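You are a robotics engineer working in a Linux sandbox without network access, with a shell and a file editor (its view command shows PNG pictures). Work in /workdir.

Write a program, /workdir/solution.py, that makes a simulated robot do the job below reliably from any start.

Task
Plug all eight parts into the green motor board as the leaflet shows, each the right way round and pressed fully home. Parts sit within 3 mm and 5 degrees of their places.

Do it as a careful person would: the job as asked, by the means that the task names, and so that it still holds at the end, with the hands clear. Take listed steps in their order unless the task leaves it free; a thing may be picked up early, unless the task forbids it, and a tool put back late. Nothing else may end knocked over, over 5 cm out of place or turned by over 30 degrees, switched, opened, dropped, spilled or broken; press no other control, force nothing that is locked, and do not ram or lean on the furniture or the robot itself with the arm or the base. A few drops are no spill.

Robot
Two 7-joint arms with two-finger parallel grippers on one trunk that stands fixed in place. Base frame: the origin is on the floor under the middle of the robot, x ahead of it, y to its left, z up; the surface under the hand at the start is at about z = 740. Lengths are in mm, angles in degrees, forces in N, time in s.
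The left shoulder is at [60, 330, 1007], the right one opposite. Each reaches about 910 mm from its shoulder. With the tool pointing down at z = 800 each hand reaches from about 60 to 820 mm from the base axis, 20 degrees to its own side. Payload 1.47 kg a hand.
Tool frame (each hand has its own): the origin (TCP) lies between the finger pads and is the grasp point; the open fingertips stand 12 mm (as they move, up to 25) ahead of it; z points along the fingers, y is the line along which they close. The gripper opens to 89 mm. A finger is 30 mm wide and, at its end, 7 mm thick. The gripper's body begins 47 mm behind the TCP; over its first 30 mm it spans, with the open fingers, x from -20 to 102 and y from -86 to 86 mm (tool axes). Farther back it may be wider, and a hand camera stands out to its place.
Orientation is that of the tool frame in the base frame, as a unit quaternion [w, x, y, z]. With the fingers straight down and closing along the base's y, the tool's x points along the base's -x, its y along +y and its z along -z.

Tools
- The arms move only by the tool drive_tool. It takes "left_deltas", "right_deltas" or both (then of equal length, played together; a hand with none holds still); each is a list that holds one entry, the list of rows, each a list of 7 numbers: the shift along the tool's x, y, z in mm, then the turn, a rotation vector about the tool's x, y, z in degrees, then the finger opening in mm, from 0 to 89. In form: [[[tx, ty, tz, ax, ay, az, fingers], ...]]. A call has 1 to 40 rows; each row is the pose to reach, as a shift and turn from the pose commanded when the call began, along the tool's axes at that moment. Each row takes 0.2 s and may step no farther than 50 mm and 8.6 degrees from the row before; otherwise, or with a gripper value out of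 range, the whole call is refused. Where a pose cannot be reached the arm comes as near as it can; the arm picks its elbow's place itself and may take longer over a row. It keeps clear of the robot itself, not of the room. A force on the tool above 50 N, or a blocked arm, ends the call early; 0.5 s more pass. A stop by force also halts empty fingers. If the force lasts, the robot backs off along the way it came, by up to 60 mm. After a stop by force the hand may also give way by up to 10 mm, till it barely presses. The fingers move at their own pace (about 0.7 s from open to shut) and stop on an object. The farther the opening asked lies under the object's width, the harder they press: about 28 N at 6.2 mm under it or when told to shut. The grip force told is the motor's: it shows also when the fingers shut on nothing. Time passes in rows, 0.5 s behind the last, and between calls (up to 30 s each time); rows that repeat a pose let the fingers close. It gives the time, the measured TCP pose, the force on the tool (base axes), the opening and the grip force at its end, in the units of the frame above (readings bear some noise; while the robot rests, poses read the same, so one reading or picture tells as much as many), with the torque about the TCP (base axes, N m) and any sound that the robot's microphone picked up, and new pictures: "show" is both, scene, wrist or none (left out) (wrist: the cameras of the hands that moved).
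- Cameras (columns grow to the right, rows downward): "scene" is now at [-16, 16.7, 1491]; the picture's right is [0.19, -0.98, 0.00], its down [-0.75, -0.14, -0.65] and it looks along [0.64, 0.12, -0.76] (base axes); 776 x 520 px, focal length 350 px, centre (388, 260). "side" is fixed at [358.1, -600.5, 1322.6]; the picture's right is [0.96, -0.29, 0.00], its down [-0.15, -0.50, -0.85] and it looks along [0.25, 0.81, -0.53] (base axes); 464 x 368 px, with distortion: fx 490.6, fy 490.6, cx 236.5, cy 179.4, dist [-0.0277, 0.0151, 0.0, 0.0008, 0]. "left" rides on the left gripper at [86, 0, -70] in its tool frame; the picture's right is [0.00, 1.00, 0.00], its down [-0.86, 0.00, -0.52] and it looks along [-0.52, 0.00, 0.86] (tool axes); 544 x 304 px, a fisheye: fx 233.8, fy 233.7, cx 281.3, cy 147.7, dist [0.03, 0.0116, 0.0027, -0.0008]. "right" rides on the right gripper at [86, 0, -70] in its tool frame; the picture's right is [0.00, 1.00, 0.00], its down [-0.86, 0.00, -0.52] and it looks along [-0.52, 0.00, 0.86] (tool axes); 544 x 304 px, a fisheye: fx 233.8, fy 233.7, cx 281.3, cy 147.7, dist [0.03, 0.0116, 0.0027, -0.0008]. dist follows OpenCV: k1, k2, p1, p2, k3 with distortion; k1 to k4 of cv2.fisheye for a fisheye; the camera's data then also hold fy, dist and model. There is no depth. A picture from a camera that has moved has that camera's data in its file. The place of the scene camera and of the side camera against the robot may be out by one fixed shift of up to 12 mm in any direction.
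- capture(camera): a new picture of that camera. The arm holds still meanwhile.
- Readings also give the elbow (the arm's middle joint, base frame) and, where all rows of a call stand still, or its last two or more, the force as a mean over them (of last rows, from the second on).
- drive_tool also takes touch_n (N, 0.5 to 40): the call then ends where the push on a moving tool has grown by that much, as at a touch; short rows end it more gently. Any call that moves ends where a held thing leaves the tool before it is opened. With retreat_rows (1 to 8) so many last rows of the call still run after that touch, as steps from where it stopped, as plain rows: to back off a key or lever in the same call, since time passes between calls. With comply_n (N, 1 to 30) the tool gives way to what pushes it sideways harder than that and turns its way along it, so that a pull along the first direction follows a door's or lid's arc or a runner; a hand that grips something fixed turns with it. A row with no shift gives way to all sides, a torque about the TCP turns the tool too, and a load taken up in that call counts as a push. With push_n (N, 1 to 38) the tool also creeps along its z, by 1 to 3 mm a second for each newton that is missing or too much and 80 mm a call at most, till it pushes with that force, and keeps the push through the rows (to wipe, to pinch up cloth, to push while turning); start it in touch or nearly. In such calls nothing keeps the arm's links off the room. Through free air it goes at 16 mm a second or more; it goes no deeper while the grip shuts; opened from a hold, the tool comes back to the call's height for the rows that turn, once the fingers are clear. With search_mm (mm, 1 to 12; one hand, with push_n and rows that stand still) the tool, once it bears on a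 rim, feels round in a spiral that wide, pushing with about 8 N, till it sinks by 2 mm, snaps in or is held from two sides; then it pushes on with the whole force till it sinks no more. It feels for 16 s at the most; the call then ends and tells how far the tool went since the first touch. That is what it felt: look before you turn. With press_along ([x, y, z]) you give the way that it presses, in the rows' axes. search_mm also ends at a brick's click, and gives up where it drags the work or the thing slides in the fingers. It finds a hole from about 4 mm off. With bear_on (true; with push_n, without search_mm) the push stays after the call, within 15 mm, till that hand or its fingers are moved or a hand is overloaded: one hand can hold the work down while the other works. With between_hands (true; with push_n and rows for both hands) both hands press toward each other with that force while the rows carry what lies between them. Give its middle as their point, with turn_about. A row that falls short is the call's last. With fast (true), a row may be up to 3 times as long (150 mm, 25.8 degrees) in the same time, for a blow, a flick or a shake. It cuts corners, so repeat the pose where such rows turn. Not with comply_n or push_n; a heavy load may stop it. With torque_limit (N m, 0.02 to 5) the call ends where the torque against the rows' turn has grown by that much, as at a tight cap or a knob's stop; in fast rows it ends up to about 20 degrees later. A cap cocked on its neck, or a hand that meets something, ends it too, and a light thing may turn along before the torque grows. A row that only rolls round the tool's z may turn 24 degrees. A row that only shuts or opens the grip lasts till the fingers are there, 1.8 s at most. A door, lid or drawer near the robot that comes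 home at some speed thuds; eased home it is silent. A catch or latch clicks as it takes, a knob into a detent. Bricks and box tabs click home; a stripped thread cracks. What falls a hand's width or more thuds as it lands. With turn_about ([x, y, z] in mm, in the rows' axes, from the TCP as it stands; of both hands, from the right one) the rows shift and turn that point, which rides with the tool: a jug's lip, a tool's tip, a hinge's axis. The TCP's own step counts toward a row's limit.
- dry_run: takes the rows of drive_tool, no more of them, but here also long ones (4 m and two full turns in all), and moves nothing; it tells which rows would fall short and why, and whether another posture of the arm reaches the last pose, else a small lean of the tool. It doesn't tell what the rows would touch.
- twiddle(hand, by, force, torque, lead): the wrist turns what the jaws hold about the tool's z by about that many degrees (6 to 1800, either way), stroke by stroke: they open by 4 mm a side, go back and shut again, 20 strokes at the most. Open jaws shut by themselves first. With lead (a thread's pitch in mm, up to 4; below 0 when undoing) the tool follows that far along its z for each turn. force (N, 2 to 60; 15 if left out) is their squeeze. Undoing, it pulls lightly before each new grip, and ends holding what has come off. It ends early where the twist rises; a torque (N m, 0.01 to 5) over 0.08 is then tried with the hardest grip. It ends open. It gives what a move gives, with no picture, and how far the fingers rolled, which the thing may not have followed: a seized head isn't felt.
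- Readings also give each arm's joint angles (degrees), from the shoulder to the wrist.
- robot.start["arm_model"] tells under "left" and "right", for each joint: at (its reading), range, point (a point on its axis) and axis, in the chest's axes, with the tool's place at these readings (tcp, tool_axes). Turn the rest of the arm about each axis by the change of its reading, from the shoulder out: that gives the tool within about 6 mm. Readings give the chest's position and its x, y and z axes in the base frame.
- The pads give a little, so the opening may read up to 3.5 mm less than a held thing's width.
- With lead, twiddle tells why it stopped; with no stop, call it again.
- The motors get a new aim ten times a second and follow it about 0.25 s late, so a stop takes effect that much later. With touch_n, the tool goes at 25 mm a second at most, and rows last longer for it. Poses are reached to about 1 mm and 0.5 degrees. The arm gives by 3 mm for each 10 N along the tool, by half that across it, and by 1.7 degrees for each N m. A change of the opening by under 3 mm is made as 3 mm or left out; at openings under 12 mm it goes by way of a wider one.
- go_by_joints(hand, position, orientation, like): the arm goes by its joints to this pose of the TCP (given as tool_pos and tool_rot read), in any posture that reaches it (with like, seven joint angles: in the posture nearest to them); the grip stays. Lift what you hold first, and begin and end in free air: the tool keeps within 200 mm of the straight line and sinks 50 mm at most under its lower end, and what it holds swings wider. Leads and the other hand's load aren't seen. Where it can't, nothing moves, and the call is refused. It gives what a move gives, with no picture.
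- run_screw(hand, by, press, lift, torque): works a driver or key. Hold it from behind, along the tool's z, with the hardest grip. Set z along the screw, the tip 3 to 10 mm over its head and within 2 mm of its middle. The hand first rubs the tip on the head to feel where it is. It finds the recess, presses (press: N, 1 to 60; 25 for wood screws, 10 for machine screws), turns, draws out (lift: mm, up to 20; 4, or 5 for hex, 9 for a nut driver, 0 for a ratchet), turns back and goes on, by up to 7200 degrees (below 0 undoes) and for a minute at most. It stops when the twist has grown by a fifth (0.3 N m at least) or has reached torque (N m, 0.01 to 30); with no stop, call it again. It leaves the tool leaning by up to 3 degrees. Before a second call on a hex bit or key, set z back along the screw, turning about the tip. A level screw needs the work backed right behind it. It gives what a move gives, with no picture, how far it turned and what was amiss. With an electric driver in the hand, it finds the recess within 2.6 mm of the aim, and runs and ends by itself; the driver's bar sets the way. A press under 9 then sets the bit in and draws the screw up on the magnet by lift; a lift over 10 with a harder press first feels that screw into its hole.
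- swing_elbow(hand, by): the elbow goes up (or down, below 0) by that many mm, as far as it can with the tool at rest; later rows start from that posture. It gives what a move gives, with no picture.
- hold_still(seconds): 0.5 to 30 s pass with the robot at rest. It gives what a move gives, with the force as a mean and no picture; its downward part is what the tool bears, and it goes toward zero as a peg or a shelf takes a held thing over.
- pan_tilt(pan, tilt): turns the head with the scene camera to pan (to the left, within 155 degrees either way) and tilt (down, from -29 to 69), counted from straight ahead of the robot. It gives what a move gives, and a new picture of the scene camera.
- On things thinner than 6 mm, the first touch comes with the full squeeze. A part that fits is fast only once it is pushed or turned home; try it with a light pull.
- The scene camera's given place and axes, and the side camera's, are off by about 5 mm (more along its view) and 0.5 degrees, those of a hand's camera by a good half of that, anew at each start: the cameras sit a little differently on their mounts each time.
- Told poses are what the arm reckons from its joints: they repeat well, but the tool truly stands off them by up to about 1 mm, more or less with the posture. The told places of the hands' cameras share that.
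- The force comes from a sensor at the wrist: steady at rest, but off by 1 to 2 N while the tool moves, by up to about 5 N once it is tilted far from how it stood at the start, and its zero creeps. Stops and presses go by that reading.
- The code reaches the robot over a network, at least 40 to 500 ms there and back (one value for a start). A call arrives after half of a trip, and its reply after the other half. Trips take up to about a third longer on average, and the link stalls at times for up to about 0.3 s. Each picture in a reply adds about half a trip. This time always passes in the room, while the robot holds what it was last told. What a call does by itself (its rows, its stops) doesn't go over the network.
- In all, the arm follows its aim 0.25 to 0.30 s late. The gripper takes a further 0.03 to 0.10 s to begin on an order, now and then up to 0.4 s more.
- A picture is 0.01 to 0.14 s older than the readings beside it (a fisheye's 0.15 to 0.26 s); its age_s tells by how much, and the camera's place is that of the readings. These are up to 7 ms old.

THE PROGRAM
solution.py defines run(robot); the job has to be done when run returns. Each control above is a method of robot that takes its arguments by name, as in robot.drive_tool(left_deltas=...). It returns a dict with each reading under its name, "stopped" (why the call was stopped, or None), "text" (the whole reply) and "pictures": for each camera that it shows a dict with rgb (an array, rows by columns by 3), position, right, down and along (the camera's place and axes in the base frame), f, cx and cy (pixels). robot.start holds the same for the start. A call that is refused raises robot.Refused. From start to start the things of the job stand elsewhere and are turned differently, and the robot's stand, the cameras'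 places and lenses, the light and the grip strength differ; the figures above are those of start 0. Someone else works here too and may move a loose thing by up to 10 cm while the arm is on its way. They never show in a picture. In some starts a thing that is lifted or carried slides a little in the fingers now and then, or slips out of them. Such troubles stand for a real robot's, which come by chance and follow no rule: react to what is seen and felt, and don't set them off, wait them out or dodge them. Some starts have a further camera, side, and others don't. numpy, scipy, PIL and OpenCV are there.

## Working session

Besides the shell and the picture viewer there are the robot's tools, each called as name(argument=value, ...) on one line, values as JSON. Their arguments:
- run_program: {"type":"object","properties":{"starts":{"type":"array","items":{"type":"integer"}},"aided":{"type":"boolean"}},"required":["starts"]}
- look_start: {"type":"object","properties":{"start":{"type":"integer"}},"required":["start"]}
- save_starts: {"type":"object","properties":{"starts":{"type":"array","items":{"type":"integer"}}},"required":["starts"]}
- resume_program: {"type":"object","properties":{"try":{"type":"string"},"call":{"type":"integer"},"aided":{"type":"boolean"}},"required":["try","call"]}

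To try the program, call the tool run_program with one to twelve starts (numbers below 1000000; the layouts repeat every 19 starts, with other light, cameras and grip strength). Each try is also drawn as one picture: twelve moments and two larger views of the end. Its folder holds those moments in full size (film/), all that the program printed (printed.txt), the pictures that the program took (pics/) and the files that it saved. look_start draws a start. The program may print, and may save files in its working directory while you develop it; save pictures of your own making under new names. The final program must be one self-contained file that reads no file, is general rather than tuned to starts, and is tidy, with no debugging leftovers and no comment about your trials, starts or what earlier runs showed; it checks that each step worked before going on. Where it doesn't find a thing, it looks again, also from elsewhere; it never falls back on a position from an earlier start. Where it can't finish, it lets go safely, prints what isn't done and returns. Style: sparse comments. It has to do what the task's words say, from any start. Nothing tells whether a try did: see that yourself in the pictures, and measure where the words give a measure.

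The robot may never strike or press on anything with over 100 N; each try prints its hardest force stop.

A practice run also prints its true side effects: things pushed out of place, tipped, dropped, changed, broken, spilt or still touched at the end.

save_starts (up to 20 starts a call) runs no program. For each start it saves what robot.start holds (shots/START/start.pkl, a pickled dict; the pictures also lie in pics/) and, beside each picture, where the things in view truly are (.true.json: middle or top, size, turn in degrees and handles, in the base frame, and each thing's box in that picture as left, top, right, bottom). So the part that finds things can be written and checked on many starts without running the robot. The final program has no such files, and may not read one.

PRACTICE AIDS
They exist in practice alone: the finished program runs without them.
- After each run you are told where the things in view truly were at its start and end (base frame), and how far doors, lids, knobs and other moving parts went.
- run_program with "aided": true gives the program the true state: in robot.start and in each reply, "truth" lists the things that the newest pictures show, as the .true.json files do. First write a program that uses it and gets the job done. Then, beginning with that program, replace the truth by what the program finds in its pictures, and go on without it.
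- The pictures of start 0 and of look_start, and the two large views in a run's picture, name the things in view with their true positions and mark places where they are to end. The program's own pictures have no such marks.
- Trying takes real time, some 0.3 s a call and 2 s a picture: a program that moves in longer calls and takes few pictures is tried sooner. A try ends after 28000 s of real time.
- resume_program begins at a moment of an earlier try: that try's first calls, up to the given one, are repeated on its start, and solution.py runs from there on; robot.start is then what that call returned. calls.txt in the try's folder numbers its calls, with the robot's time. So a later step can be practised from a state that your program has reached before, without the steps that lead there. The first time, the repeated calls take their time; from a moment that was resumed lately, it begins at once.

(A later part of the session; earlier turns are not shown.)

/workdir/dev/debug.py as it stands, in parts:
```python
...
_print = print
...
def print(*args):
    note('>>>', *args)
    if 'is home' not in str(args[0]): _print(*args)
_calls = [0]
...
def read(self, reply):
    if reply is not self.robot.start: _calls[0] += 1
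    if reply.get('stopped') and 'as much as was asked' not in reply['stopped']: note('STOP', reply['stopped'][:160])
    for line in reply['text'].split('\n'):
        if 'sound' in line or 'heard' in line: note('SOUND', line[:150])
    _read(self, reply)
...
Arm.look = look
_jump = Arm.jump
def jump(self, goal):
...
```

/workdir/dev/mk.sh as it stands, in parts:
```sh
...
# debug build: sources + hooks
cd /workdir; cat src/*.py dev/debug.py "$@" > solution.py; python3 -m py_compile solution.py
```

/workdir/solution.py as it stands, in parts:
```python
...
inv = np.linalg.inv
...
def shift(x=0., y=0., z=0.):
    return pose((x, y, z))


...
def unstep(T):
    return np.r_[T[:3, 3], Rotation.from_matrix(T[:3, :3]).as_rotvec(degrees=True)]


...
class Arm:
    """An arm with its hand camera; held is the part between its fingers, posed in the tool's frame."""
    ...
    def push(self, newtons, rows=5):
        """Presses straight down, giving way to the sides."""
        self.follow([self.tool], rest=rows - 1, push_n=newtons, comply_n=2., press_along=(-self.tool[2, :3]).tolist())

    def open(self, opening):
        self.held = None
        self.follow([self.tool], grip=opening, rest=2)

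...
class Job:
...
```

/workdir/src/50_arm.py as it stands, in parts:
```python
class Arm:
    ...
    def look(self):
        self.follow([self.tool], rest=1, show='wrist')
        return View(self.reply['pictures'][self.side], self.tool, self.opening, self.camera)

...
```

```bash
cd /workdir && cat runs/013_start0/notes.txt | cut -c1-210
```

```text
  0   0 jump left [390. 200. 895.] [  61.  -23.  -22.  120.   -9.   82. -138.]
  6   2 jump left [300. 450. 950.] [ 21. -17.   0. 147.   0.  50.  21.]
  7   2 jump right [ 390. -200.  895.] [  80.  -32.  -48.  125.  -24.   78. -139.]
 13   4 jump right [ 300. -450.  950.] [ 20. -16.   1. 146.   0.  50.  21.]
 24   7 jump left [537.7 -39.3 900. ] [  9.  35.  38.  87. -22.  66.  90.]
 31  10 examine left processor module ([547.  -32.6 763.4] 0.12 0.86)
 31  10 plans ((-0.36 left insert) (0.51 left set_down) (-1.23 right insert) (0.51 right set_down))
 33  11 pick [ 0.3  0.3 -0.5 -0.1 -0.2  0.1] 0.97 0.79
 36  11 grasp 11.90 12.10 None [0.7 0.3 0.5 0.1 0.1 0. ]
 37  12     true-in-hand [-0.7 -0.5 -1.1] tilt 0 0
 37  12 hold [-0.5 -0.4  0.7  1.2 -0.1 -0.4] 0.74 148 12.10
 50  15 examine left processor module ([419.6 -40.7 751.6] 0.08 0.73)
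 50  15 plans ((1.25 left insert) (0.51 left set_down) (0.30 right insert) (0.51 right set_down))
 52  16 pick [ 0.2  0.2  1.   0.4 -0.  -0.2] 0.90 0.64
 55  16 grasp 23.80 23.90 None [ 0.6  0.5 -0.  -0.1  0.1 -0.3]
 56  17     true-in-hand [0.4 0.4 0.6] tilt 0 0
 56  17 hold [ 0.2  0.1  1.  -0.8  0.1 -0.1] 0.71 183 23.90
 59  18     true-in-hand [ 0.2 -0.3  0.5] tilt 0 1
 59  18 hold [-0.2  0.   0.2  0.  -0.5 -0.2] 0.72 185 23.90
 61  19     true-in-hand [ 0.1 -1.1  0.4] tilt 1 0
 61  19 hold [-0.   0.   0.  -0.1 -0.3 -0.1] 0.77 199 23.90
 65  20     true-in-hand [ 0.4 -0.2  0.8] tilt 0 0
 65  20 hold [ 0.   0.  -0.1 -0.2 -0.3 -0.2] 0.75 194 23.90
 65  20 touch 1.41 0.54
 66  20 push 19 2.10 [-6.4  1.7 17.7]
 67  20 push 27 3.00 [-2.9  0.4 23.2]
 68  20 SOUND heard: snap
 68  20 push 36 8.60 [-3.9  0.8 33. ]
 69  20 unload [ 3.9 -0.4  3.4]
 71  20 >>> Trying again: the left hand was held up (None).
 79  23 misfit processor module [ 0.   0.2  0.2  0.1  0.2 -0.5] 1.15
 79  23 >>> 1: the processor module is home.
 88  27 examine right motor driver ([651.5 -79.5 764.9] 0.15 0.75)
 88  27 plans ((1.15 left insert) (0.73 left set_down) (0.16 right insert) (0.73 right set_down))
 89  27 jump right [ 300. -450.  950.] [-143.   68.  133.  151.  -43.   88.   17.]
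 92  27 >>> Trying again: the left hand was held up (None).
 94  27 plans ((1.26 left insert) (0.73 left set_down) (-0.50 right insert) (0.73 right set_down))
100  30 examine left motor driver ([651.9 -25.  766. ] 0.18 0.72)
100  30 plans ((1.26 left insert) (0.73 left set_down))
102  31 pick [ 0.4  0.   0.  -0.1  0.1  0.3] 0.90 0.52
105  31 grasp 12.90 13.10 None [-0.4 -0.6  0.6  0.2  0.2  0.4]
106  32     true-in-hand [ 0.4  0.3 -0.3] tilt 0 0
106  32 hold [-0.5 -0.1  1.1 -0.3 -0.3 -0.1] 0.77 86 13.10
110  33     true-in-hand [ 1.6  0.3 -1.1] tilt 1 0
110  33 hold [-0.4  0.1  0.4 -0.1 -0.3  0.2] 0.80 89 12.80
112  34     true-in-hand [ 1.6  0.6 -1. ] tilt 1 0
112  34 hold [ 0.2  0.1  0.2  0.5 -2.2  0.1] 0.66 75 12.80
116  35     true-in-hand [ 1.4 -0.1 -1.2] tilt 2 2
116  35 hold [ 0.   0.  -0.   0.2 -0.2  0.1] 0.58 64 12.80
116  35 touch 0.30 0.12
117  35 push 19 2.70 [-6.1  1.8 18.1]
118  35 SOUND heard: snap
118  35 push 27 7.70 [-2.9  0.6 22. ]
119  35 unload [ 2.7 -0.8  2.6]
126  35 press 0.14 -0.26 [-2.4  0.3 34.5]
128  35 >>> Trying again: the left hand was held up (None).
136  38 misfit motor driver [ 0.3  0.  -0.  -0.4 -2.3 -0. ] 0.79
136  38 >>> 2: the motor driver is home.
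136  38 plans ((1.19 left insert) (0.96 left set_down) (0.75 right insert) (0.96 right set_down))
142  41 examine left motor driver ([652.  -80.1 765.6] 0.13 0.68)
142  41 plans ((1.19 left insert) (0.96 left set_down))
144  42 pick [ 0.1 -0.2  0.4 -0.2 -0.2  0.1] 0.89 0.55
147  42 grasp 12.90 12.80 None [ 0.4  0.4  0.1  0.2 -0.1 -0.1]
148  43     true-in-hand [-0.1  0.1 -0.4] tilt 0 0
148  43 hold [-0.2  0.2  0.1  0.5 -1.4 -0.5] 0.67 84 12.80
151  44     true-in-hand [-0.4 -0.4 -0.3] tilt 1 2
151  44 hold [ 0.1  0.   0.6 -0.1  3.2 -0.2] 0.67 84 12.80
153  45     true-in-hand [-0.2 -0.1  0.6] tilt 1 1
153  45 hold [ 0.9 -0.  -0.7  0.4  1.4  0. ] 0.72 91 12.80
157  46     true-in-hand [-0.1 -0.  -0.2] tilt 1 2
157  46 hold [ 0.4  0.  -0.1  1.1  1.5 -0.5] 0.69 85 12.80
157  46 touch 1.48 0.35
158  46 push 19 1.80 [-6.3  2.7 18.6]
159  46 push 27 3.90 [-2.1  0.7 22.7]
160  46 SOUND heard: snap
160  46 push 36 7.20 [-2.4  0.7 33.5]
161  46 unload [ 2.9 -1.7  3.1]
163  46 >>> Trying again: the left hand was held up (None).
171  49 misfit motor driver [ 0.1  0.   0.3 -1.7 -2.2 -0.4] 0.75
171  49 >>> 3: the motor driver is home.
171  49 plans ((0.94 left insert) (0.92 left set_down) (1.72 right insert) (0.99 right set_down))
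178  52 examine right motor driver ([ 651.5 -134.5  764.2] 0.28 0.78)
178  52 plans ((1.72 right insert) (0.99 right set_down))
180  53 pick [-0.2 -0.2  0.5 -0.2 -0.3  0.5] 0.85 0.39
183  53 grasp 12.90 12.80 None [ 0.1  0.1  0.4 -0.3  0.   0.1]
184  54     true-in-hand [ 0.4  0.6 -0.7] tilt 0 1
184  54 hold [-2.8  0.4  1.2  0.6 -8.6 -0.6] 0.56 62 12.80
184  54 >>> Trying again: the motor driver has shifted in the fingers.
198  57 examine left motor driver ([ 420.4 -120.5  753.9] 0.25 0.43)
198  57 plans ((1.73 left insert) (0.99 left set_down) (1.51 right insert) (0.99 right set_down))
200  58 pick [ 0.3  0.   0.3 -0.2 -0.3 -0.1] 0.85 0.53
203  58 grasp 12.90 12.80 None [-0.1 -0.3  0.4 -0.3  0.4  0.1]
204  59     true-in-hand [ 0.1 -0.6 -0.1] tilt 0 0
204  59 hold [-1.   0.   0.4 -0.  -3.2 -0.3] 0.72 94 12.80
207  60     true-in-hand [ 0.3 -0.6 -0.2] tilt 1 2
207  60 hold [-0.4  0.1  2.3  0.1  7.  -0.9] 0.70 85 12.80
209  61     true-in-hand [ 0.6  0.1 -0.2] tilt 2 1
209  61 hold [ 0.7  0.3 -0.3  0.1  1.2 -0.9] 0.82 90 12.80
213  62     true-in-hand [ 0.7 -0.2 -0.3] tilt 2 2
213  62 hold [ 0.6  0.2 -0.3  0.6  0.9 -0.8] 0.70 84 12.80
213  62 touch 0.92 0.49
214  62 push 19 1.20 [-4.1  2.6 17.5]
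215  62 push 27 3.40 [-3.   1.6 23.3]
216  62 SOUND heard: snap
216  62 push 36 6.60 [-3.8  3.1 34.4]
217  62 unload [ 0.4 -0.9  5. ]
219  62 >>> Trying again: the left hand was held up (None).
227  65 misfit motor driver [ 0.1 -0.4  0.5  1.2 -2.2 -0.1] 0.73
227  65 >>> 4: the motor driver is home.
227  65 plans ((-inf left insert) (-0.10 left set_down) (1.61 left pass_over) (-inf right insert) (-0.10 right set_down) (1.63 right pass_over))
234  68 examine right relay ([587.  -44.7 760.1] 90.37 1.24)
234  68 plans ((-inf right insert) (-0.10 right set_down) (1.63 right pass_over))
236  69 pick [-0.2 -0.1  0.2 -0.   0.4  0.1] 1.00 0.87
239  69 grasp 21.60 22.00 None [ 0.3 -0.2 -0.2 -0.3  0.4 -0.2]
240  70     true-in-hand [ 0.7  0.7 -0.6] tilt 90 91
240  70 hold [ 0.4 -0.1  0.  -0.3 -0.4  0.1] 0.98 151 22.00
246  71     true-in-hand [ 0.2  0.5 -1.1] tilt 44 45
246  71 hold [-0.1 -0.   0.1  0.2  2.7 -0.1] 0.97 150 22.00
252  74 pass [-0.1  0.6 -1.1 -0.4 -0.6  0.1] 0.82 411
255  74 grasp 21.60 22.00 None [-0.  -0.4  0.4 -0.2 -0.1 -0.1]
260  74 jump right [ 300. -450.  950.] [-58. -46.  26. 154.  20.  70. -46.]
262  75     true-in-hand [ 0.4 -0.2 -0.9] tilt 44 43
262  75 hold [-0.7 -0.1  0.7 -0.1 -1.3  0.2] 0.85 132 22.00
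264  76     true-in-hand [ 0.5 -0.2 -1.2] tilt 1 1
264  76 hold [-0.1  0.1  0.1 -0.3  3.2 -0.6] 0.90 140 22.00
266  77     true-in-hand [ 0.2  0.  -1.4] tilt 1 1
266  77 hold [ 0.8  0.1 -0.7 -0.4 -0.5 -0.1] 0.87 135 22.00
270  78     true-in-hand [ 0.5 -0.2 -1.1] tilt 0 0
270  78 hold [-0.3  0.   0.1  0.3 -1.8 -0. ] 0.82 127 22.00
270  78 touch 0.38 1.78
272  79     true-in-hand [ 0.6 -0.2 -1.1] tilt 0 1
272  79 hold [ 0.6  0.  -0.5  0.2 -0.9 -0. ] 0.84 130 22.00
275  80     true-in-hand [ 1.  -0.2 -1.5] tilt 1 1
275  80 hold [-0.8  0.   0.5  0.3 -2.3  0. ] 0.81 125 22.00
275  80 touch 0.16 1.48
277  81     true-in-hand [ 1.2 -0.4 -1.5] tilt 1 1
277  81 hold [ 0.8  0.1 -0.6 -0.4 -0.6 -0.1] 0.86 134 22.00
281  82     true-in-hand [ 0.8  0.5 -0.5] tilt 1 0
281  82 hold [ 0.1  0.1 -0.1  0.1 -1.6 -0.1] 0.71 110 22.00
281  82 touch 1.52 0.85
282  82 push 19 2.10 [-5.2  2.5 18.2]
283  82 push 27 2.70 [-2.7  1.9 25.1]
284  82 SOUND heard: snap
284  82 push 36 8.10 [-2.4  1.4 31.9]
285  82 unload [ 1.4 -0.9  5. ]
287  82 >>> Trying again: the left hand was held up (None).
295  85 misfit relay [ 0.1  0.2  0.2  0.5 -0.4  0.5] 1.30
295  85 >>> 5: the relay is home.
295  85 plans ((-inf left insert) (-0.10 left set_down) (0.18 left pass_over) (-inf right insert) (-0.10 right set_down) (0.21 right pass_over))
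302  88 examine right fuse ([619.1 -31.3 753.3] 88.18 0.96)
302  88 plans ((-inf right insert) (-0.10 right set_down) (0.21 right pass_over))
304  89 pick [-0.4 -0.4  0.3 -0.  -0.   0.7] 0.67 0.57
307  89 grasp 18.40 0.00 None [-0.6 -0.1  1.1  0.2  0.1  0.1]
309  89 >>> Trying again: the fuse was not gripped as meant.
318  92 examine left fuse ([624.  -44.  754.9] 88.25 0.89)
318  92 plans ((-inf left insert) (-0.10 left set_down) (-inf right insert) (-0.10 right set_down))
320  93 pick [ 0.  -0.   0.2  0.   0.1 -0.4] 0.81 0.63
323  93 grasp 18.40 18.70 None [-0.4 -0.4 -0.4  0.2  0.2  0.1]
324  94     true-in-hand [ 0.4 -0.5  1.1] tilt 86 88
324  94 hold [ -0.6  -0.    0.8   0.1 -11.   -0.1] 0.64 79 18.70
324  94 >>> Trying again: the fuse has shifted in the fingers.
337  97 examine left fuse ([420.3 -41.  743.1] 88.28 0.84)
337  97 plans ((-inf left insert) (-0.10 left set_down) (0.34 left pass_over) (-inf right insert) (-0.10 right set_down) (0.36 right pass_over))
338  97 jump left [300. 450. 950.] [-53. -44.  23. 154.  17.  69. -43.]
345 100 examine right fuse ([420.3 -40.5 741.2] 88.29 0.84)
345 100 plans ((-inf right insert) (-0.10 right set_down) (0.36 right pass_over))
347 101 pick [-0.7 -0.2  0.4  0.  -0.  -1.1] 0.79 0.65
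350 101 grasp 18.40 18.70 None [-0.8  0.   0.9  0.4  0.1  0.1]
351 102     true-in-hand [ 1.6  0.3 -1.6] tilt 86 88
351 102 hold [ 0.5  0.1  0.6  0.1  3.3 -0.2] 0.83 101 18.70
357 103     true-in-hand [ 0.7 -0.4 -1.6] tilt 41 45
357 103 hold [ 0.1 -0.1 -0.2 -0.   0.8  0.2] 0.85 104 18.70
363 106 pass [-0.2 -0.4 -2.1 -0.3 -7.1  0.2] 0.81 232
366 106 grasp 18.40 18.70 None [ 0.3  0.4  0.5 -0.   0.1  0.1]
372 107     true-in-hand [0.6 0.2 0.5] tilt 41 40
372 107 hold [ 0.4  0.  -0.3 -0.2 -0.7  0.5] 0.73 73 18.70
374 108     true-in-hand [ 0.2 -0.5  0.7] tilt 1 1
374 108 hold [ 1.1  0.4 -0.1  0.5 -3.8  0.2] 0.59 54 18.70
376 109     true-in-hand [-0.2 -0.4  0.8] tilt 1 1
376 109 hold [-0.6  0.1  1.1  0.5 -2.3  0.1] 0.65 59 18.70
379 110     true-in-hand [-0.4 -0.3  1.3] tilt 3 3
379 110 hold [ 0.6  0.3 -0.6 -0.1 -1.5  0.1] 0.54 50 18.70
379 110 touch 0.22 0.86
380 110 push 19 1.10 [-5.4  2.3 18.1]
381 110 SOUND heard: snap
381 110 push 27 6.00 [-0.6  0.9 19.1]
382 110 unload [0.5 0.4 3.8]
384 110 >>> Trying again: the left hand was held up (None).
392 113 misfit fuse [ 0.2 -0.6 -0.5  3.2  2.5  0.9] 1.03
396 113 press -1.68 -2.92 [-1.2  1.8 34.2]
398 113 >>> Trying again: the left hand was held up (None).
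406 116 misfit fuse [-0.1  0.1 -0.8 -0.   0.8  1.2] 1.04
406 116 >>> 6: the fuse is home.
406 116 plans ((1.94 left insert) (1.19 left set_down) (1.97 right insert) (1.20 right set_down))
413 119 examine right terminal plug ([ 600.4 -137.8  764.1] 0.25 0.91)
413 119 plans ((1.97 right insert) (1.20 right set_down))
415 120 pick [-0.2  0.1  0.4  0.1  0.   0.6] 0.89 0.61
418 120 grasp 21.80 22.00 None [ 0.5 -0.4 -0.3 -0.   0.1 -0.1]
419 121     true-in-hand [-0.3  0.4 -0.2] tilt 0 0
419 121 hold [-0.7 -0.4  0.6  0.  -0.7  0.3] 0.72 81 22.00
422 122     true-in-hand [ 0.7  0.8 -1.1] tilt 1 1
422 122 hold [ 0.2  0.  -0.2  0.1 -1.1 -0.3] 0.83 73 22.00
424 123     true-in-hand [ 1.1  0.4 -1. ] tilt 1 1
424 123 hold [ 0.3  0.6 -0.2  0.3 -0.7  0.1] 0.66 74 22.00
428 124     true-in-hand [ 1.1  0.7 -1.4] tilt 2 1
428 124 hold [-0.1  0.5  0.1  0.3 -1.1 -0. ] 0.62 70 22.00
428 124 touch 1.45 1.07
430 125     true-in-hand [ 0.5  0.6 -1.3] tilt 2 2
430 125 hold [ 0.3  0.6 -0.2  0.3 -0.8  0.1] 0.70 78 22.00
434 126     true-in-hand [ 1.2  0.5 -1.5] tilt 1 1
434 126 hold [ 0.1  0.6 -0.   0.  -0.9 -0.2] 0.64 72 22.00
434 126 touch 0.74 0.91
435 126 push 19 3.40 [-6.1 -3.4 15.4]
436 126 SOUND heard: snap
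436 126 push 27 7.50 [-3.4 -2.4 23.8]
437 126 unload [-0.9  0.2  3.8]
444 126 press 0.07 -0.34 [-1.9 -1.1 34.3]
446 126 >>> Trying again: the right hand was held up (None).
454 129 misfit terminal plug [ 0.3 -0.   0.1 -0.3  0.3  0.5] 0.80
454 129 >>> 7: the terminal plug is home.
454 129 plans ((1.80 left insert) (1.01 left set_down) (1.18 right insert) (1.01 right set_down))
461 132 examine left speed knob ([ 547.7 -124.9  760.8] 0.08 0.63)
461 132 plans ((1.80 left insert) (1.01 left set_down))
463 133 pick [-0.1 -0.  -0.3  0.  -0.1  1. ] 0.88 0.36
466 133 grasp 18.00 18.00 None [ 0.6  0.1 -0.3  0.3 -0.1 -0. ]
467 134     true-in-hand [-0.3 -1.  -0.3] tilt 0 0
467 134 hold [-0.6  0.   1.1  0.1  4.5 -0.2] 0.88 109 18.00
470 135     true-in-hand [ 1.5 -0.6 -0.6] tilt 0 5
470 135 hold [-0.9 -0.1  0.6 -0.2 -1.3  0.1] 0.56 69 18.00
472 136     true-in-hand [ 1.1 -0.9 -0.4] tilt 4 0
472 136 hold [-0.7 -0.   0.4 -0.7 -1.3  0.1] 0.60 75 18.00
476 137     true-in-hand [ 0.7 -0.4 -0.4] tilt 3 2
476 137 hold [ 0.1 -0.  -0.2 -1.   6.5  0.1] 0.49 61 18.00
476 137 touch 0.09 2.21
478 138     true-in-hand [ 0.9 -0.1 -0.8] tilt 3 2
478 138 hold [-0.  -0.1 -0.1  0.   0.1 -0.1] 0.60 75 18.00
482 139     true-in-hand [-2.4  0.2  2.2] tilt 5 0
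482 139 hold [-2.2  0.   2.2  0.3 -0.3 -0.1] 0.52 65 18.00
482 139 >>> Trying again: the speed knob has shifted in the fingers.
495 142 examine left speed knob ([418.1 117.  749. ] 0.12 0.84)
495 142 plans ((1.80 left insert) (1.00 left set_down) (1.20 right insert) (1.00 right set_down))
497 143 pick [-0.1 -0.2 -0.3  0.1  0.   2.2] 0.91 0.90
500 143 grasp 18.00 18.00 None [-0.2 -0.3  0.2  0.2  0.2  0.1]
501 144     true-in-hand [-0.1 -0.6 -0.2] tilt 0 0
501 144 hold [-0.6 -0.   0.9  0.2  3.1 -0.1] 0.78 97 18.00
504 145     true-in-hand [ 1.  -0.6 -0.3] tilt 1 4
504 145 hold [-0.7 -0.1  0.6 -0.1  0.4  0. ] 0.57 71 18.00
506 146     true-in-hand [ 1.2 -0.2 -1.2] tilt 3 0
506 146 hold [-1.1 -0.   0.7 -0.1 -0.8  0.1] 0.57 71 18.00
510 147     true-in-hand [ 1.  -0.2 -1.2] tilt 2 1
510 147 hold [-0.1  0.  -0.  -0.5  0.4  0.1] 0.58 72 18.00
510 147 touch 0.10 1.16
512 148     true-in-hand [ 1.1  0.2 -0.7] tilt 2 1
512 148 hold [ 0.3 -0.1 -0.3  0.4  1.  -0. ] 0.56 69 18.00
516 149     true-in-hand [-2.8  0.2  3.6] tilt 4 0
516 149 hold [-2.7  0.   2.7 -0.   0.   0. ] 0.53 66 18.00
516 149 >>> Trying again: the speed knob has shifted in the fingers.
529 152 examine left speed knob ([418.9 117.1 748.7] 0.16 0.84)
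529 152 plans ((1.55 left insert) (0.86 left set_down) (1.20 right insert) (1.00 right set_down))
531 153 pick [-0.  -0.1 -0.2 -0.   0.1  2.4] 0.93 0.89
534 153 grasp 18.00 18.00 None [-0.4  0.5  0.5  0.2  0.   0.3]
535 154     true-in-hand [-0.2 -0.3 -0.4] tilt 0 0
535 154 hold [-0.5 -0.   0.7  0.6  1.4 -0.1] 0.84 104 18.00
538 155     true-in-hand [ 0.8 -0.6 -0.5] tilt 0 2
538 155 hold [-1.1 -0.1  1.  -0.1  2.6  0. ] 0.74 92 18.00
540 156     true-in-hand [-0.1 -0.6 -0.6] tilt 1 0
540 156 hold [-0.4 -0.1  0.3  0.3  2.2  0. ] 0.54 67 18.00
544 157     true-in-hand [ 0.5  0.1 -0.5] tilt 4 2
544 157 hold [-0.4 -0.   0.2 -0.   2.1  0. ] 0.64 79 18.00
544 157 touch -0.08 0.44
545 157 push 19 3.40 [-1.5  1.5 12.8]
546 157 push 27 4.70 [-1.7  1.3 23.2]
547 157 SOUND heard: snap
547 157 push 36 21.80 [-8.3  3.3 27.4]
548 157 unload [ 1.8 -1.1  2.5]
555 157 press 0.38 -0.04 [-2.9  0.3 34.6]
557 157 >>> Trying again: the left hand was held up (None).
565 160 misfit speed knob [-0.   0.1  0.5  0.5  0.4  4.5] 0.96
565 160 >>> 8: the speed knob is home.
566 160 jump left [300. 450. 950.] [-62. -48.  30. 154.  23.  72. -48.]
```

View /workdir/runs/013_start0/film.png

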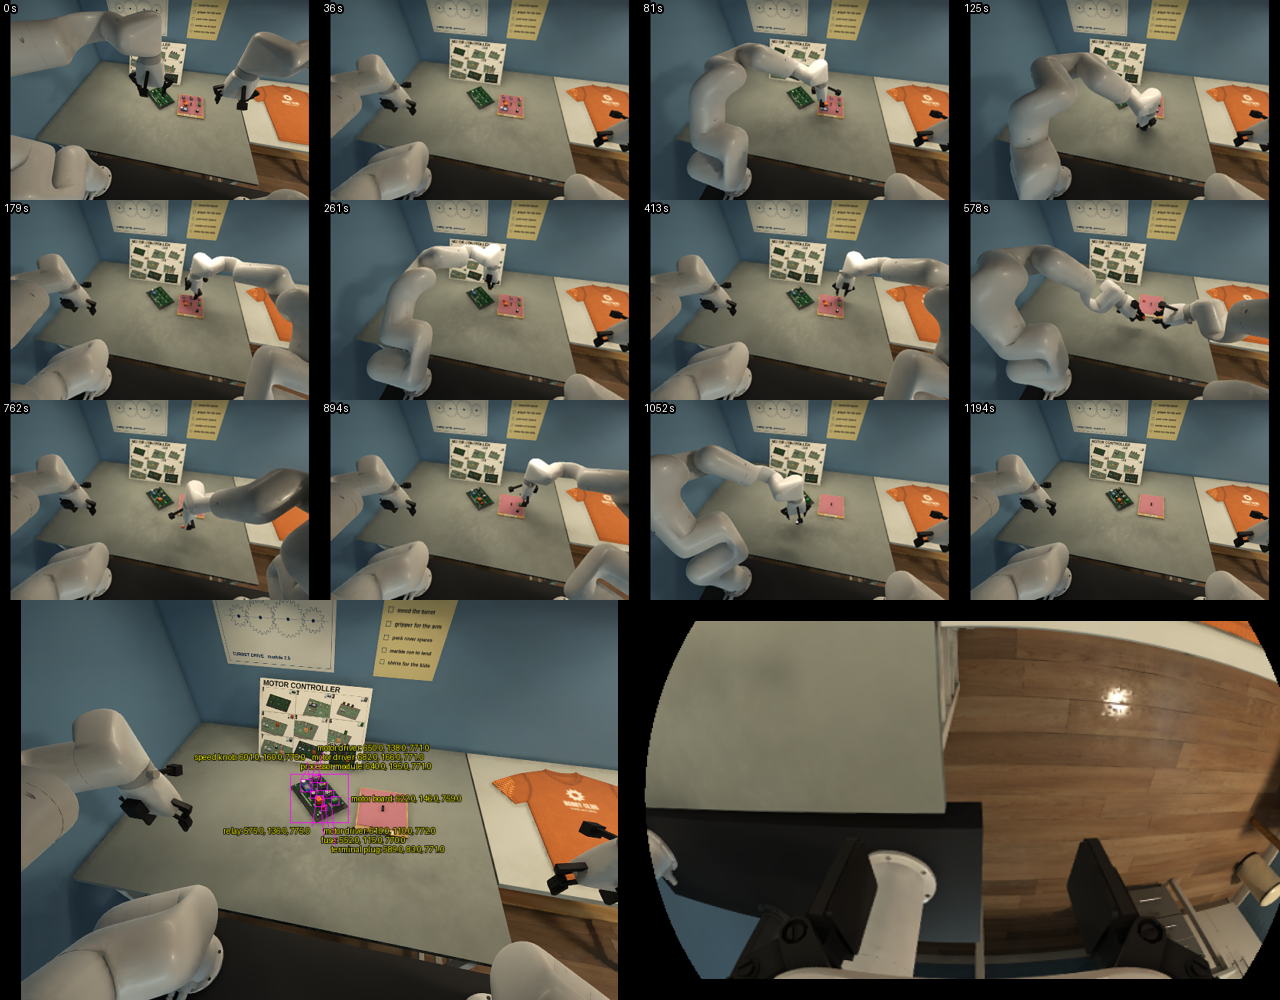

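```bash
cd /workdir && sed -n '1,3p;64,74p;88,95p' runs/013_start0/calls.txt | cut -c1-420; ls dev
```

```text
1 4.0 s go_by_joints
2 6.3 s drive_tool
3 7.3 s drive_tool
64 138.7 s drive_tool
65 139.8 s drive_tool
66 141.4 s drive_tool
67 142.8 s drive_tool
68 144.3 s drive_tool
69 146.0 s drive_tool
70 147.9 s drive_tool
71 149.4 s drive_tool
72 150.6 s drive_tool
73 152.3 s drive_tool
74 153.6 s drive_tool
88 188.3 s drive_tool
89 207.7 s drive_tool
90 211.2 s go_by_joints
91 217.3 s drive_tool
92 218.6 s drive_tool
93 220.6 s drive_tool
94 221.9 s drive_tool
95 224.6 s drive_tool
b17.pkl
base.py
bb2.py
bundle_board.py
cal.py
cals.pkl
cam.py
debug.py
e1.py
e10.py
e11.py
e2.py
e3.py
e4.py
e5.py
e6.py
e7.py
e8.py
e9.py
fit_board.py
fit_parts.py
fp.npy
kin.py
lib.py
mk.sh
mont.py
scene0.pkl
scene13.pkl
scene14.pkl
scene15.pkl
scene16.pkl
scene6.pkl
scene7.pkl
scene8.pkl
shapefit.py
t.py
t2.py
```

```bash
cd /workdir && python3 - <<'EOF'
s=open('dev/debug.py').read()
s=s.replace("_jump = Arm.jump","""_moves = open('moves.txt', 'w')
_follow = Arm.follow
def follow(self, path, *a, **k):
    before = self.tool
    try: return _follow(self, path, *a, **k)
    finally:
        _moves.write('%3d %s %s want %s off %s F %s q %s open %.1f | %s\\n' % (
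            _calls[0], self.side[0], {x: y for x, y in k.items() if x != 'press_along'}, unstep(inv(before) @ path[-1]), unstep(inv(path[-1]) @ self.tool),
            self.force, self.joints.round().astype(int), self.opening, ' '.join(self.reply['text'].split('clock')[0].split())[:300])); _moves.flush()
Arm.follow = follow
_jump = Arm.jump""")
open('dev/debug.py','w').write(s)
EOF
cat dev/mk.sh; cat > /tmp/extra.py <<'EOF'

def run(robot):
    job = Job(robot); arm = job.arms[0]
    print(robot.start['text'])
    arm.grip = 0
    arm.push(1.5); print(arm.reply['text'])
    arm.open(30); print(arm.reply['text'])
    arm.follow([arm.tool @ shift(z=-25)], pace=8); print(arm.reply['text'])
    arm.follow([arm.tool @ shift(z=-25)], pace=8); print(arm.reply['text'])
EOF
cat src/*.py dev/debug.py /tmp/extra.py > solution.py
```

```text
#!/bin/bash
# debug build: sources + hooks
cd /workdir; cat src/*.py dev/debug.py "$@" > solution.py; python3 -m py_compile solution.py
```

resume_program(try="013_start0", call=68)

```text
start 0: the program ran to its end; ended at 151 s after 4 calls; force stops 0; side effects: none; picture: runs/014_start0/film.png
truly, at the start (base frame, mm): motor board middle [634.0, 141.0, 759.0], turned -137.0 degrees; processor module middle [547.0, -37.0, 762.0], turned -90.0 degrees; motor driver middle [653.0, -25.0, 763.0], turned -90.0 degrees; motor driver middle [653.0, -80.0, 763.0], turned -90.0 degrees; motor driver middle [653.0, -135.0, 763.0], turned -90.0 degrees; relay middle [585.0, -45.0, 761.0], turned 102.0 degrees; fuse middle [622.0, -31.0, 754.0], turned 21.0 degrees; terminal plug middle [600.0, -135.0, 762.0], turned -90.0 degrees; speed knob middle [547.0, -122.0, 760.0], turned -90.0 degrees; module board middle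 [595.0, -80.0, 749.0], turned -90.0 degrees
truly, at the end (base frame, mm): motor board middle [632.0, 142.0, 759.0], turned -137.0 degrees; processor module middle [650.0, 191.0, 771.0], turned -137.0 degrees; motor driver middle [653.0, -25.0, 763.0], turned -90.0 degrees; motor driver middle [653.0, -80.0, 763.0], turned -90.0 degrees; motor driver middle [653.0, -135.0, 763.0], turned -90.0 degrees; relay middle [585.0, -45.0, 761.0], turned 102.0 degrees; fuse middle [622.0, -31.0, 754.0], turned 21.0 degrees; terminal plug middle [600.0, -135.0, 762.0], turned -90.0 degrees; speed knob middle [547.0, -122.0, 760.0], turned -90.0 degrees; controller leaflet middle [883.0, 220.0, 873.0], turned -90.0 degrees; module board middle [595.0, -80.0, 749.0], turned -90.0 degrees
n, tilt: [11.0, 49.5]
clock: 147.9
left_tool_pos: [649.0, 189.9, 791.3]
left_tool_rot: [0.004, 0.932, 0.363, 0.007]
left_wrist_force: [0.0, 0.3, -0.3]
left_mean force: [0.1, 0.31, -0.09]
left_moment: [-0.04, -0.03, 0.01]
left_gripper_width: 30.1
left_grasp_force: 0.0
left_joint angles: [13.4, 37.3, 0.0, 94.7, -0.1, 47.1, 56.0]
left_elbow: [272.8, 278.9, 1208.1]
right_tool_pos: [301.1, -450.1, 950.4]
right_tool_rot: [0.002, 1.0, 0.001, 0.002]
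right_wrist_force: [0.0, 0.2, 0.4]
right_mean force: [-0.18, 0.04, 0.17]
right_moment: [-0.04, 0.0, -0.01]
right_gripper_width: 88.7
right_grasp_force: 0.1
right_joint angles: [-28.6, -41.0, 1.9, 154.5, 1.3, 66.2, -27.8]
right_elbow: [-72.9, -254.9, 1263.2]
left joints allow a turn about the tool's z of: [260.0, -150.0]
chest position: [0.0, -0.1, 1007.1]
chest axes: [[1.0, 0.0, 0.0], [0.0, 1.0, 0.0], [0.0, 0.0, 1.0]]
head pan, tilt: [11.0, 49.5]
clock: 149.4
left_tool_pos: [645.4, 190.5, 811.0]
left_tool_rot: [0.003, 0.933, 0.359, 0.006]
left_wrist_force: [-0.1, 0.1, -0.3]
left_moment: [-0.03, -0.04, 0.0]
left_gripper_width: 30.1
left_grasp_force: 0.1
left_joint angles: [13.4, 34.8, 0.0, 95.3, -0.1, 49.1, 55.5]
left_elbow: [264.1, 281.0, 1218.0]
right_tool_pos: [301.1, -450.1, 950.4]
right_tool_rot: [0.002, 1.0, 0.001, 0.002]
right_wrist_force: [-0.2, 0.1, 0.1]
right_moment: [-0.02, -0.02, -0.01]
right_gripper_width: 88.7
right_grasp_force: 0.0
right_joint angles: [-28.6, -41.0, 1.9, 154.5, 1.3, 66.2, -27.8]
right_elbow: [-72.9, -254.9, 1263.2]
left joints allow a turn about the tool's z of: [260.0, -150.0]
chest position: [0.0, -0.1, 1007.1]
chest axes: [[1.0, 0.0, 0.0], [0.0, 1.0, 0.0], [0.0, 0.0, 1.0]]
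head pan, tilt: [11.0, 49.5]
clock: 150.9
left_tool_pos: [646.0, 190.4, 836.7]
left_tool_rot: [0.004, 0.933, 0.359, 0.007]
left_wrist_force: [0.0, 0.2, -0.2]
left_moment: [-0.03, -0.03, 0.0]
left_gripper_width: 30.1
left_grasp_force: 0.0
left_joint angles: [13.4, 32.5, 0.0, 94.3, -0.1, 52.2, 55.5]
left_elbow: [256.0, 283.0, 1226.0]
right_tool_pos: [301.1, -450.1, 950.4]
right_tool_rot: [0.002, 1.0, 0.001, 0.002]
right_wrist_force: [-0.3, 0.0, 0.3]
right_moment: [0.0, -0.04, 0.0]
right_gripper_width: 88.7
right_grasp_force: 0.0
right_joint angles: [-28.6, -41.0, 1.9, 154.5, 1.3, 66.2, -27.8]
right_elbow: [-72.9, -254.9, 1263.2]
left joints allow a turn about the tool's z of: [260.0, -150.0]
chest position: [0.0, -0.1, 1007.1]
chest axes: [[1.0, 0.0, 0.0], [0.0, 1.0, 0.0], [0.0, 0.0, 1.0]]
head pan, tilt: [11.0, 49.5]
```

```bash
cd /workdir && grep -v -E '^(right|chest|head|left_elbow|left joints|left_joint|left_moment|left_grasp)' runs/014_start0/printed.txt | cut -c1-600 | head -50
```

```text
clock: 144.3
left_tool_pos: [651.2, 189.4, 790.8]
left_tool_rot: [0.005, 0.932, 0.362, 0.005]
left_wrist_force: [-3.9, 0.8, 33.0]
left_mean force: [-3.08, 0.9, 28.76]
left_gripper_width: 23.9
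heard: snap
clock: 146.0
left_tool_pos: [649.0, 190.0, 791.3]
left_tool_rot: [0.004, 0.932, 0.363, 0.007]
left_wrist_force: [4.4, -0.7, 3.4]
left_mean force: [5.39, -0.74, 8.75]
left_gripper_width: 23.9
clock: 147.9
left_tool_pos: [649.0, 189.9, 791.3]
left_tool_rot: [0.004, 0.932, 0.363, 0.007]
left_wrist_force: [0.0, 0.3, -0.3]
left_mean force: [0.1, 0.31, -0.09]
left_gripper_width: 30.1
clock: 149.4
left_tool_pos: [645.4, 190.5, 811.0]
left_tool_rot: [0.003, 0.933, 0.359, 0.006]
left_wrist_force: [-0.1, 0.1, -0.3]
left_gripper_width: 30.1
clock: 150.9
left_tool_pos: [646.0, 190.4, 836.7]
left_tool_rot: [0.004, 0.933, 0.359, 0.007]
left_wrist_force: [0.0, 0.2, -0.2]
left_gripper_width: 30.1
```

```bash
cd /workdir && cat > /tmp/extra.py <<'EOF'

def run(robot):
    job = Job(robot); arm = job.arms[0]
    arm.grip = 0
    z0 = arm.tool[:3, 3].copy()
    def tell(tag):
        _print(tag, arm.tool[:3, 3] - z0, arm.force, arm.reply.get('heard'), arm.opening)
    def truth():
        arm.look(); _print([(t['name'], t['centre'], t['tilt']) for t in arm.reply['truth'] if t['name'] in ('processor module', 'motor board')])
    tell('start'); truth()
    for n in (8, 14, 19):
        arm.push(n, 4); tell(n)
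    truth()
    arm.push(8, 4); tell('un'); arm.push(1.5, 5); tell('un'); truth()
    arm.open(30); tell('open')
    arm.follow([arm.tool @ shift(z=-25)], pace=8); tell('up'); truth()
EOF
dev/mk.sh /tmp/extra.py
```

```text
(no output)
```

resume_program(try="013_start0", call=65, aided=true)

```text
start 0: the program ran to its end; ended at 155 s after 11 calls; force stops 0; side effects: none; picture: runs/015_start0/film.png
truly, at the start (base frame, mm): motor board middle [634.0, 141.0, 759.0], turned -137.0 degrees; processor module middle [547.0, -37.0, 762.0], turned -90.0 degrees; motor driver middle [653.0, -25.0, 763.0], turned -90.0 degrees; motor driver middle [653.0, -80.0, 763.0], turned -90.0 degrees; motor driver middle [653.0, -135.0, 763.0], turned -90.0 degrees; relay middle [585.0, -45.0, 761.0], turned 102.0 degrees; fuse middle [622.0, -31.0, 754.0], turned 21.0 degrees; terminal plug middle [600.0, -135.0, 762.0], turned -90.0 degrees; speed knob middle [547.0, -122.0, 760.0], turned -90.0 degrees; module board middle [595.0, -80.0, 749.0], turned -90.0 degrees
truly, at the end (base frame, mm): motor board middle [634.0, 141.0, 759.0], turned -137.0 degrees; processor module middle [654.0, 192.0, 777.0], turned -137.0 degrees; motor driver middle [653.0, -25.0, 763.0], turned -90.0 degrees; motor driver middle [653.0, -80.0, 763.0], turned -90.0 degrees; motor driver middle [653.0, -135.0, 763.0], turned -90.0 degrees; relay middle [585.0, -45.0, 761.0], turned 102.0 degrees; fuse middle [622.0, -31.0, 754.0], turned 21.0 degrees; terminal plug middle [600.0, -135.0, 762.0], turned -90.0 degrees; speed knob middle [547.0, -122.0, 760.0], turned -90.0 degrees; controller leaflet middle [883.0, 220.0, 873.0], turned -90.0 degrees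; module board middle [595.0, -80.0, 749.0], turned -90.0 degrees
start [0. 0. 0.] [-0.2  0.4  0.4] None 23.9
[('motor board', [634.0, 141.0, 759.0], 0), ('processor module', [652.0, 190.0, 777.0], 0)]
8 [ 0.5  0.4 -1.6] [-2.8  1.7  7.6] None 23.9
14 [ 0.4  0.6 -2.1] [-0.9  0.9 11.7] None 23.9
19 [ 0.4  0.5 -2.3] [-3.7  1.1 18.8] None 23.9
[('motor board', [634.0, 141.0, 759.0], 0), ('processor module', [652.0, 191.0, 775.0], 1)]
un [ 0.3  0.7 -2.3] [ 3.4 -0.7  7. ] None 23.9
un [ 0.2  0.6 -1.4] [ 2.7 -0.4  2.7] None 23.9
[('motor board', [634.0, 141.0, 759.0], 0), ('processor module', [652.0, 190.0, 776.0], 0)]
open [-0.2  0.6 -1.2] [-0.1  0.2  0.1] None 30.1
up [-1.4  1.5 20.6] [ 0.   0.  -0.2] None 30.1
[('motor board', [634.0, 141.0, 759.0], 0), ('processor module', [654.0, 192.0, 777.0], 20)]
```

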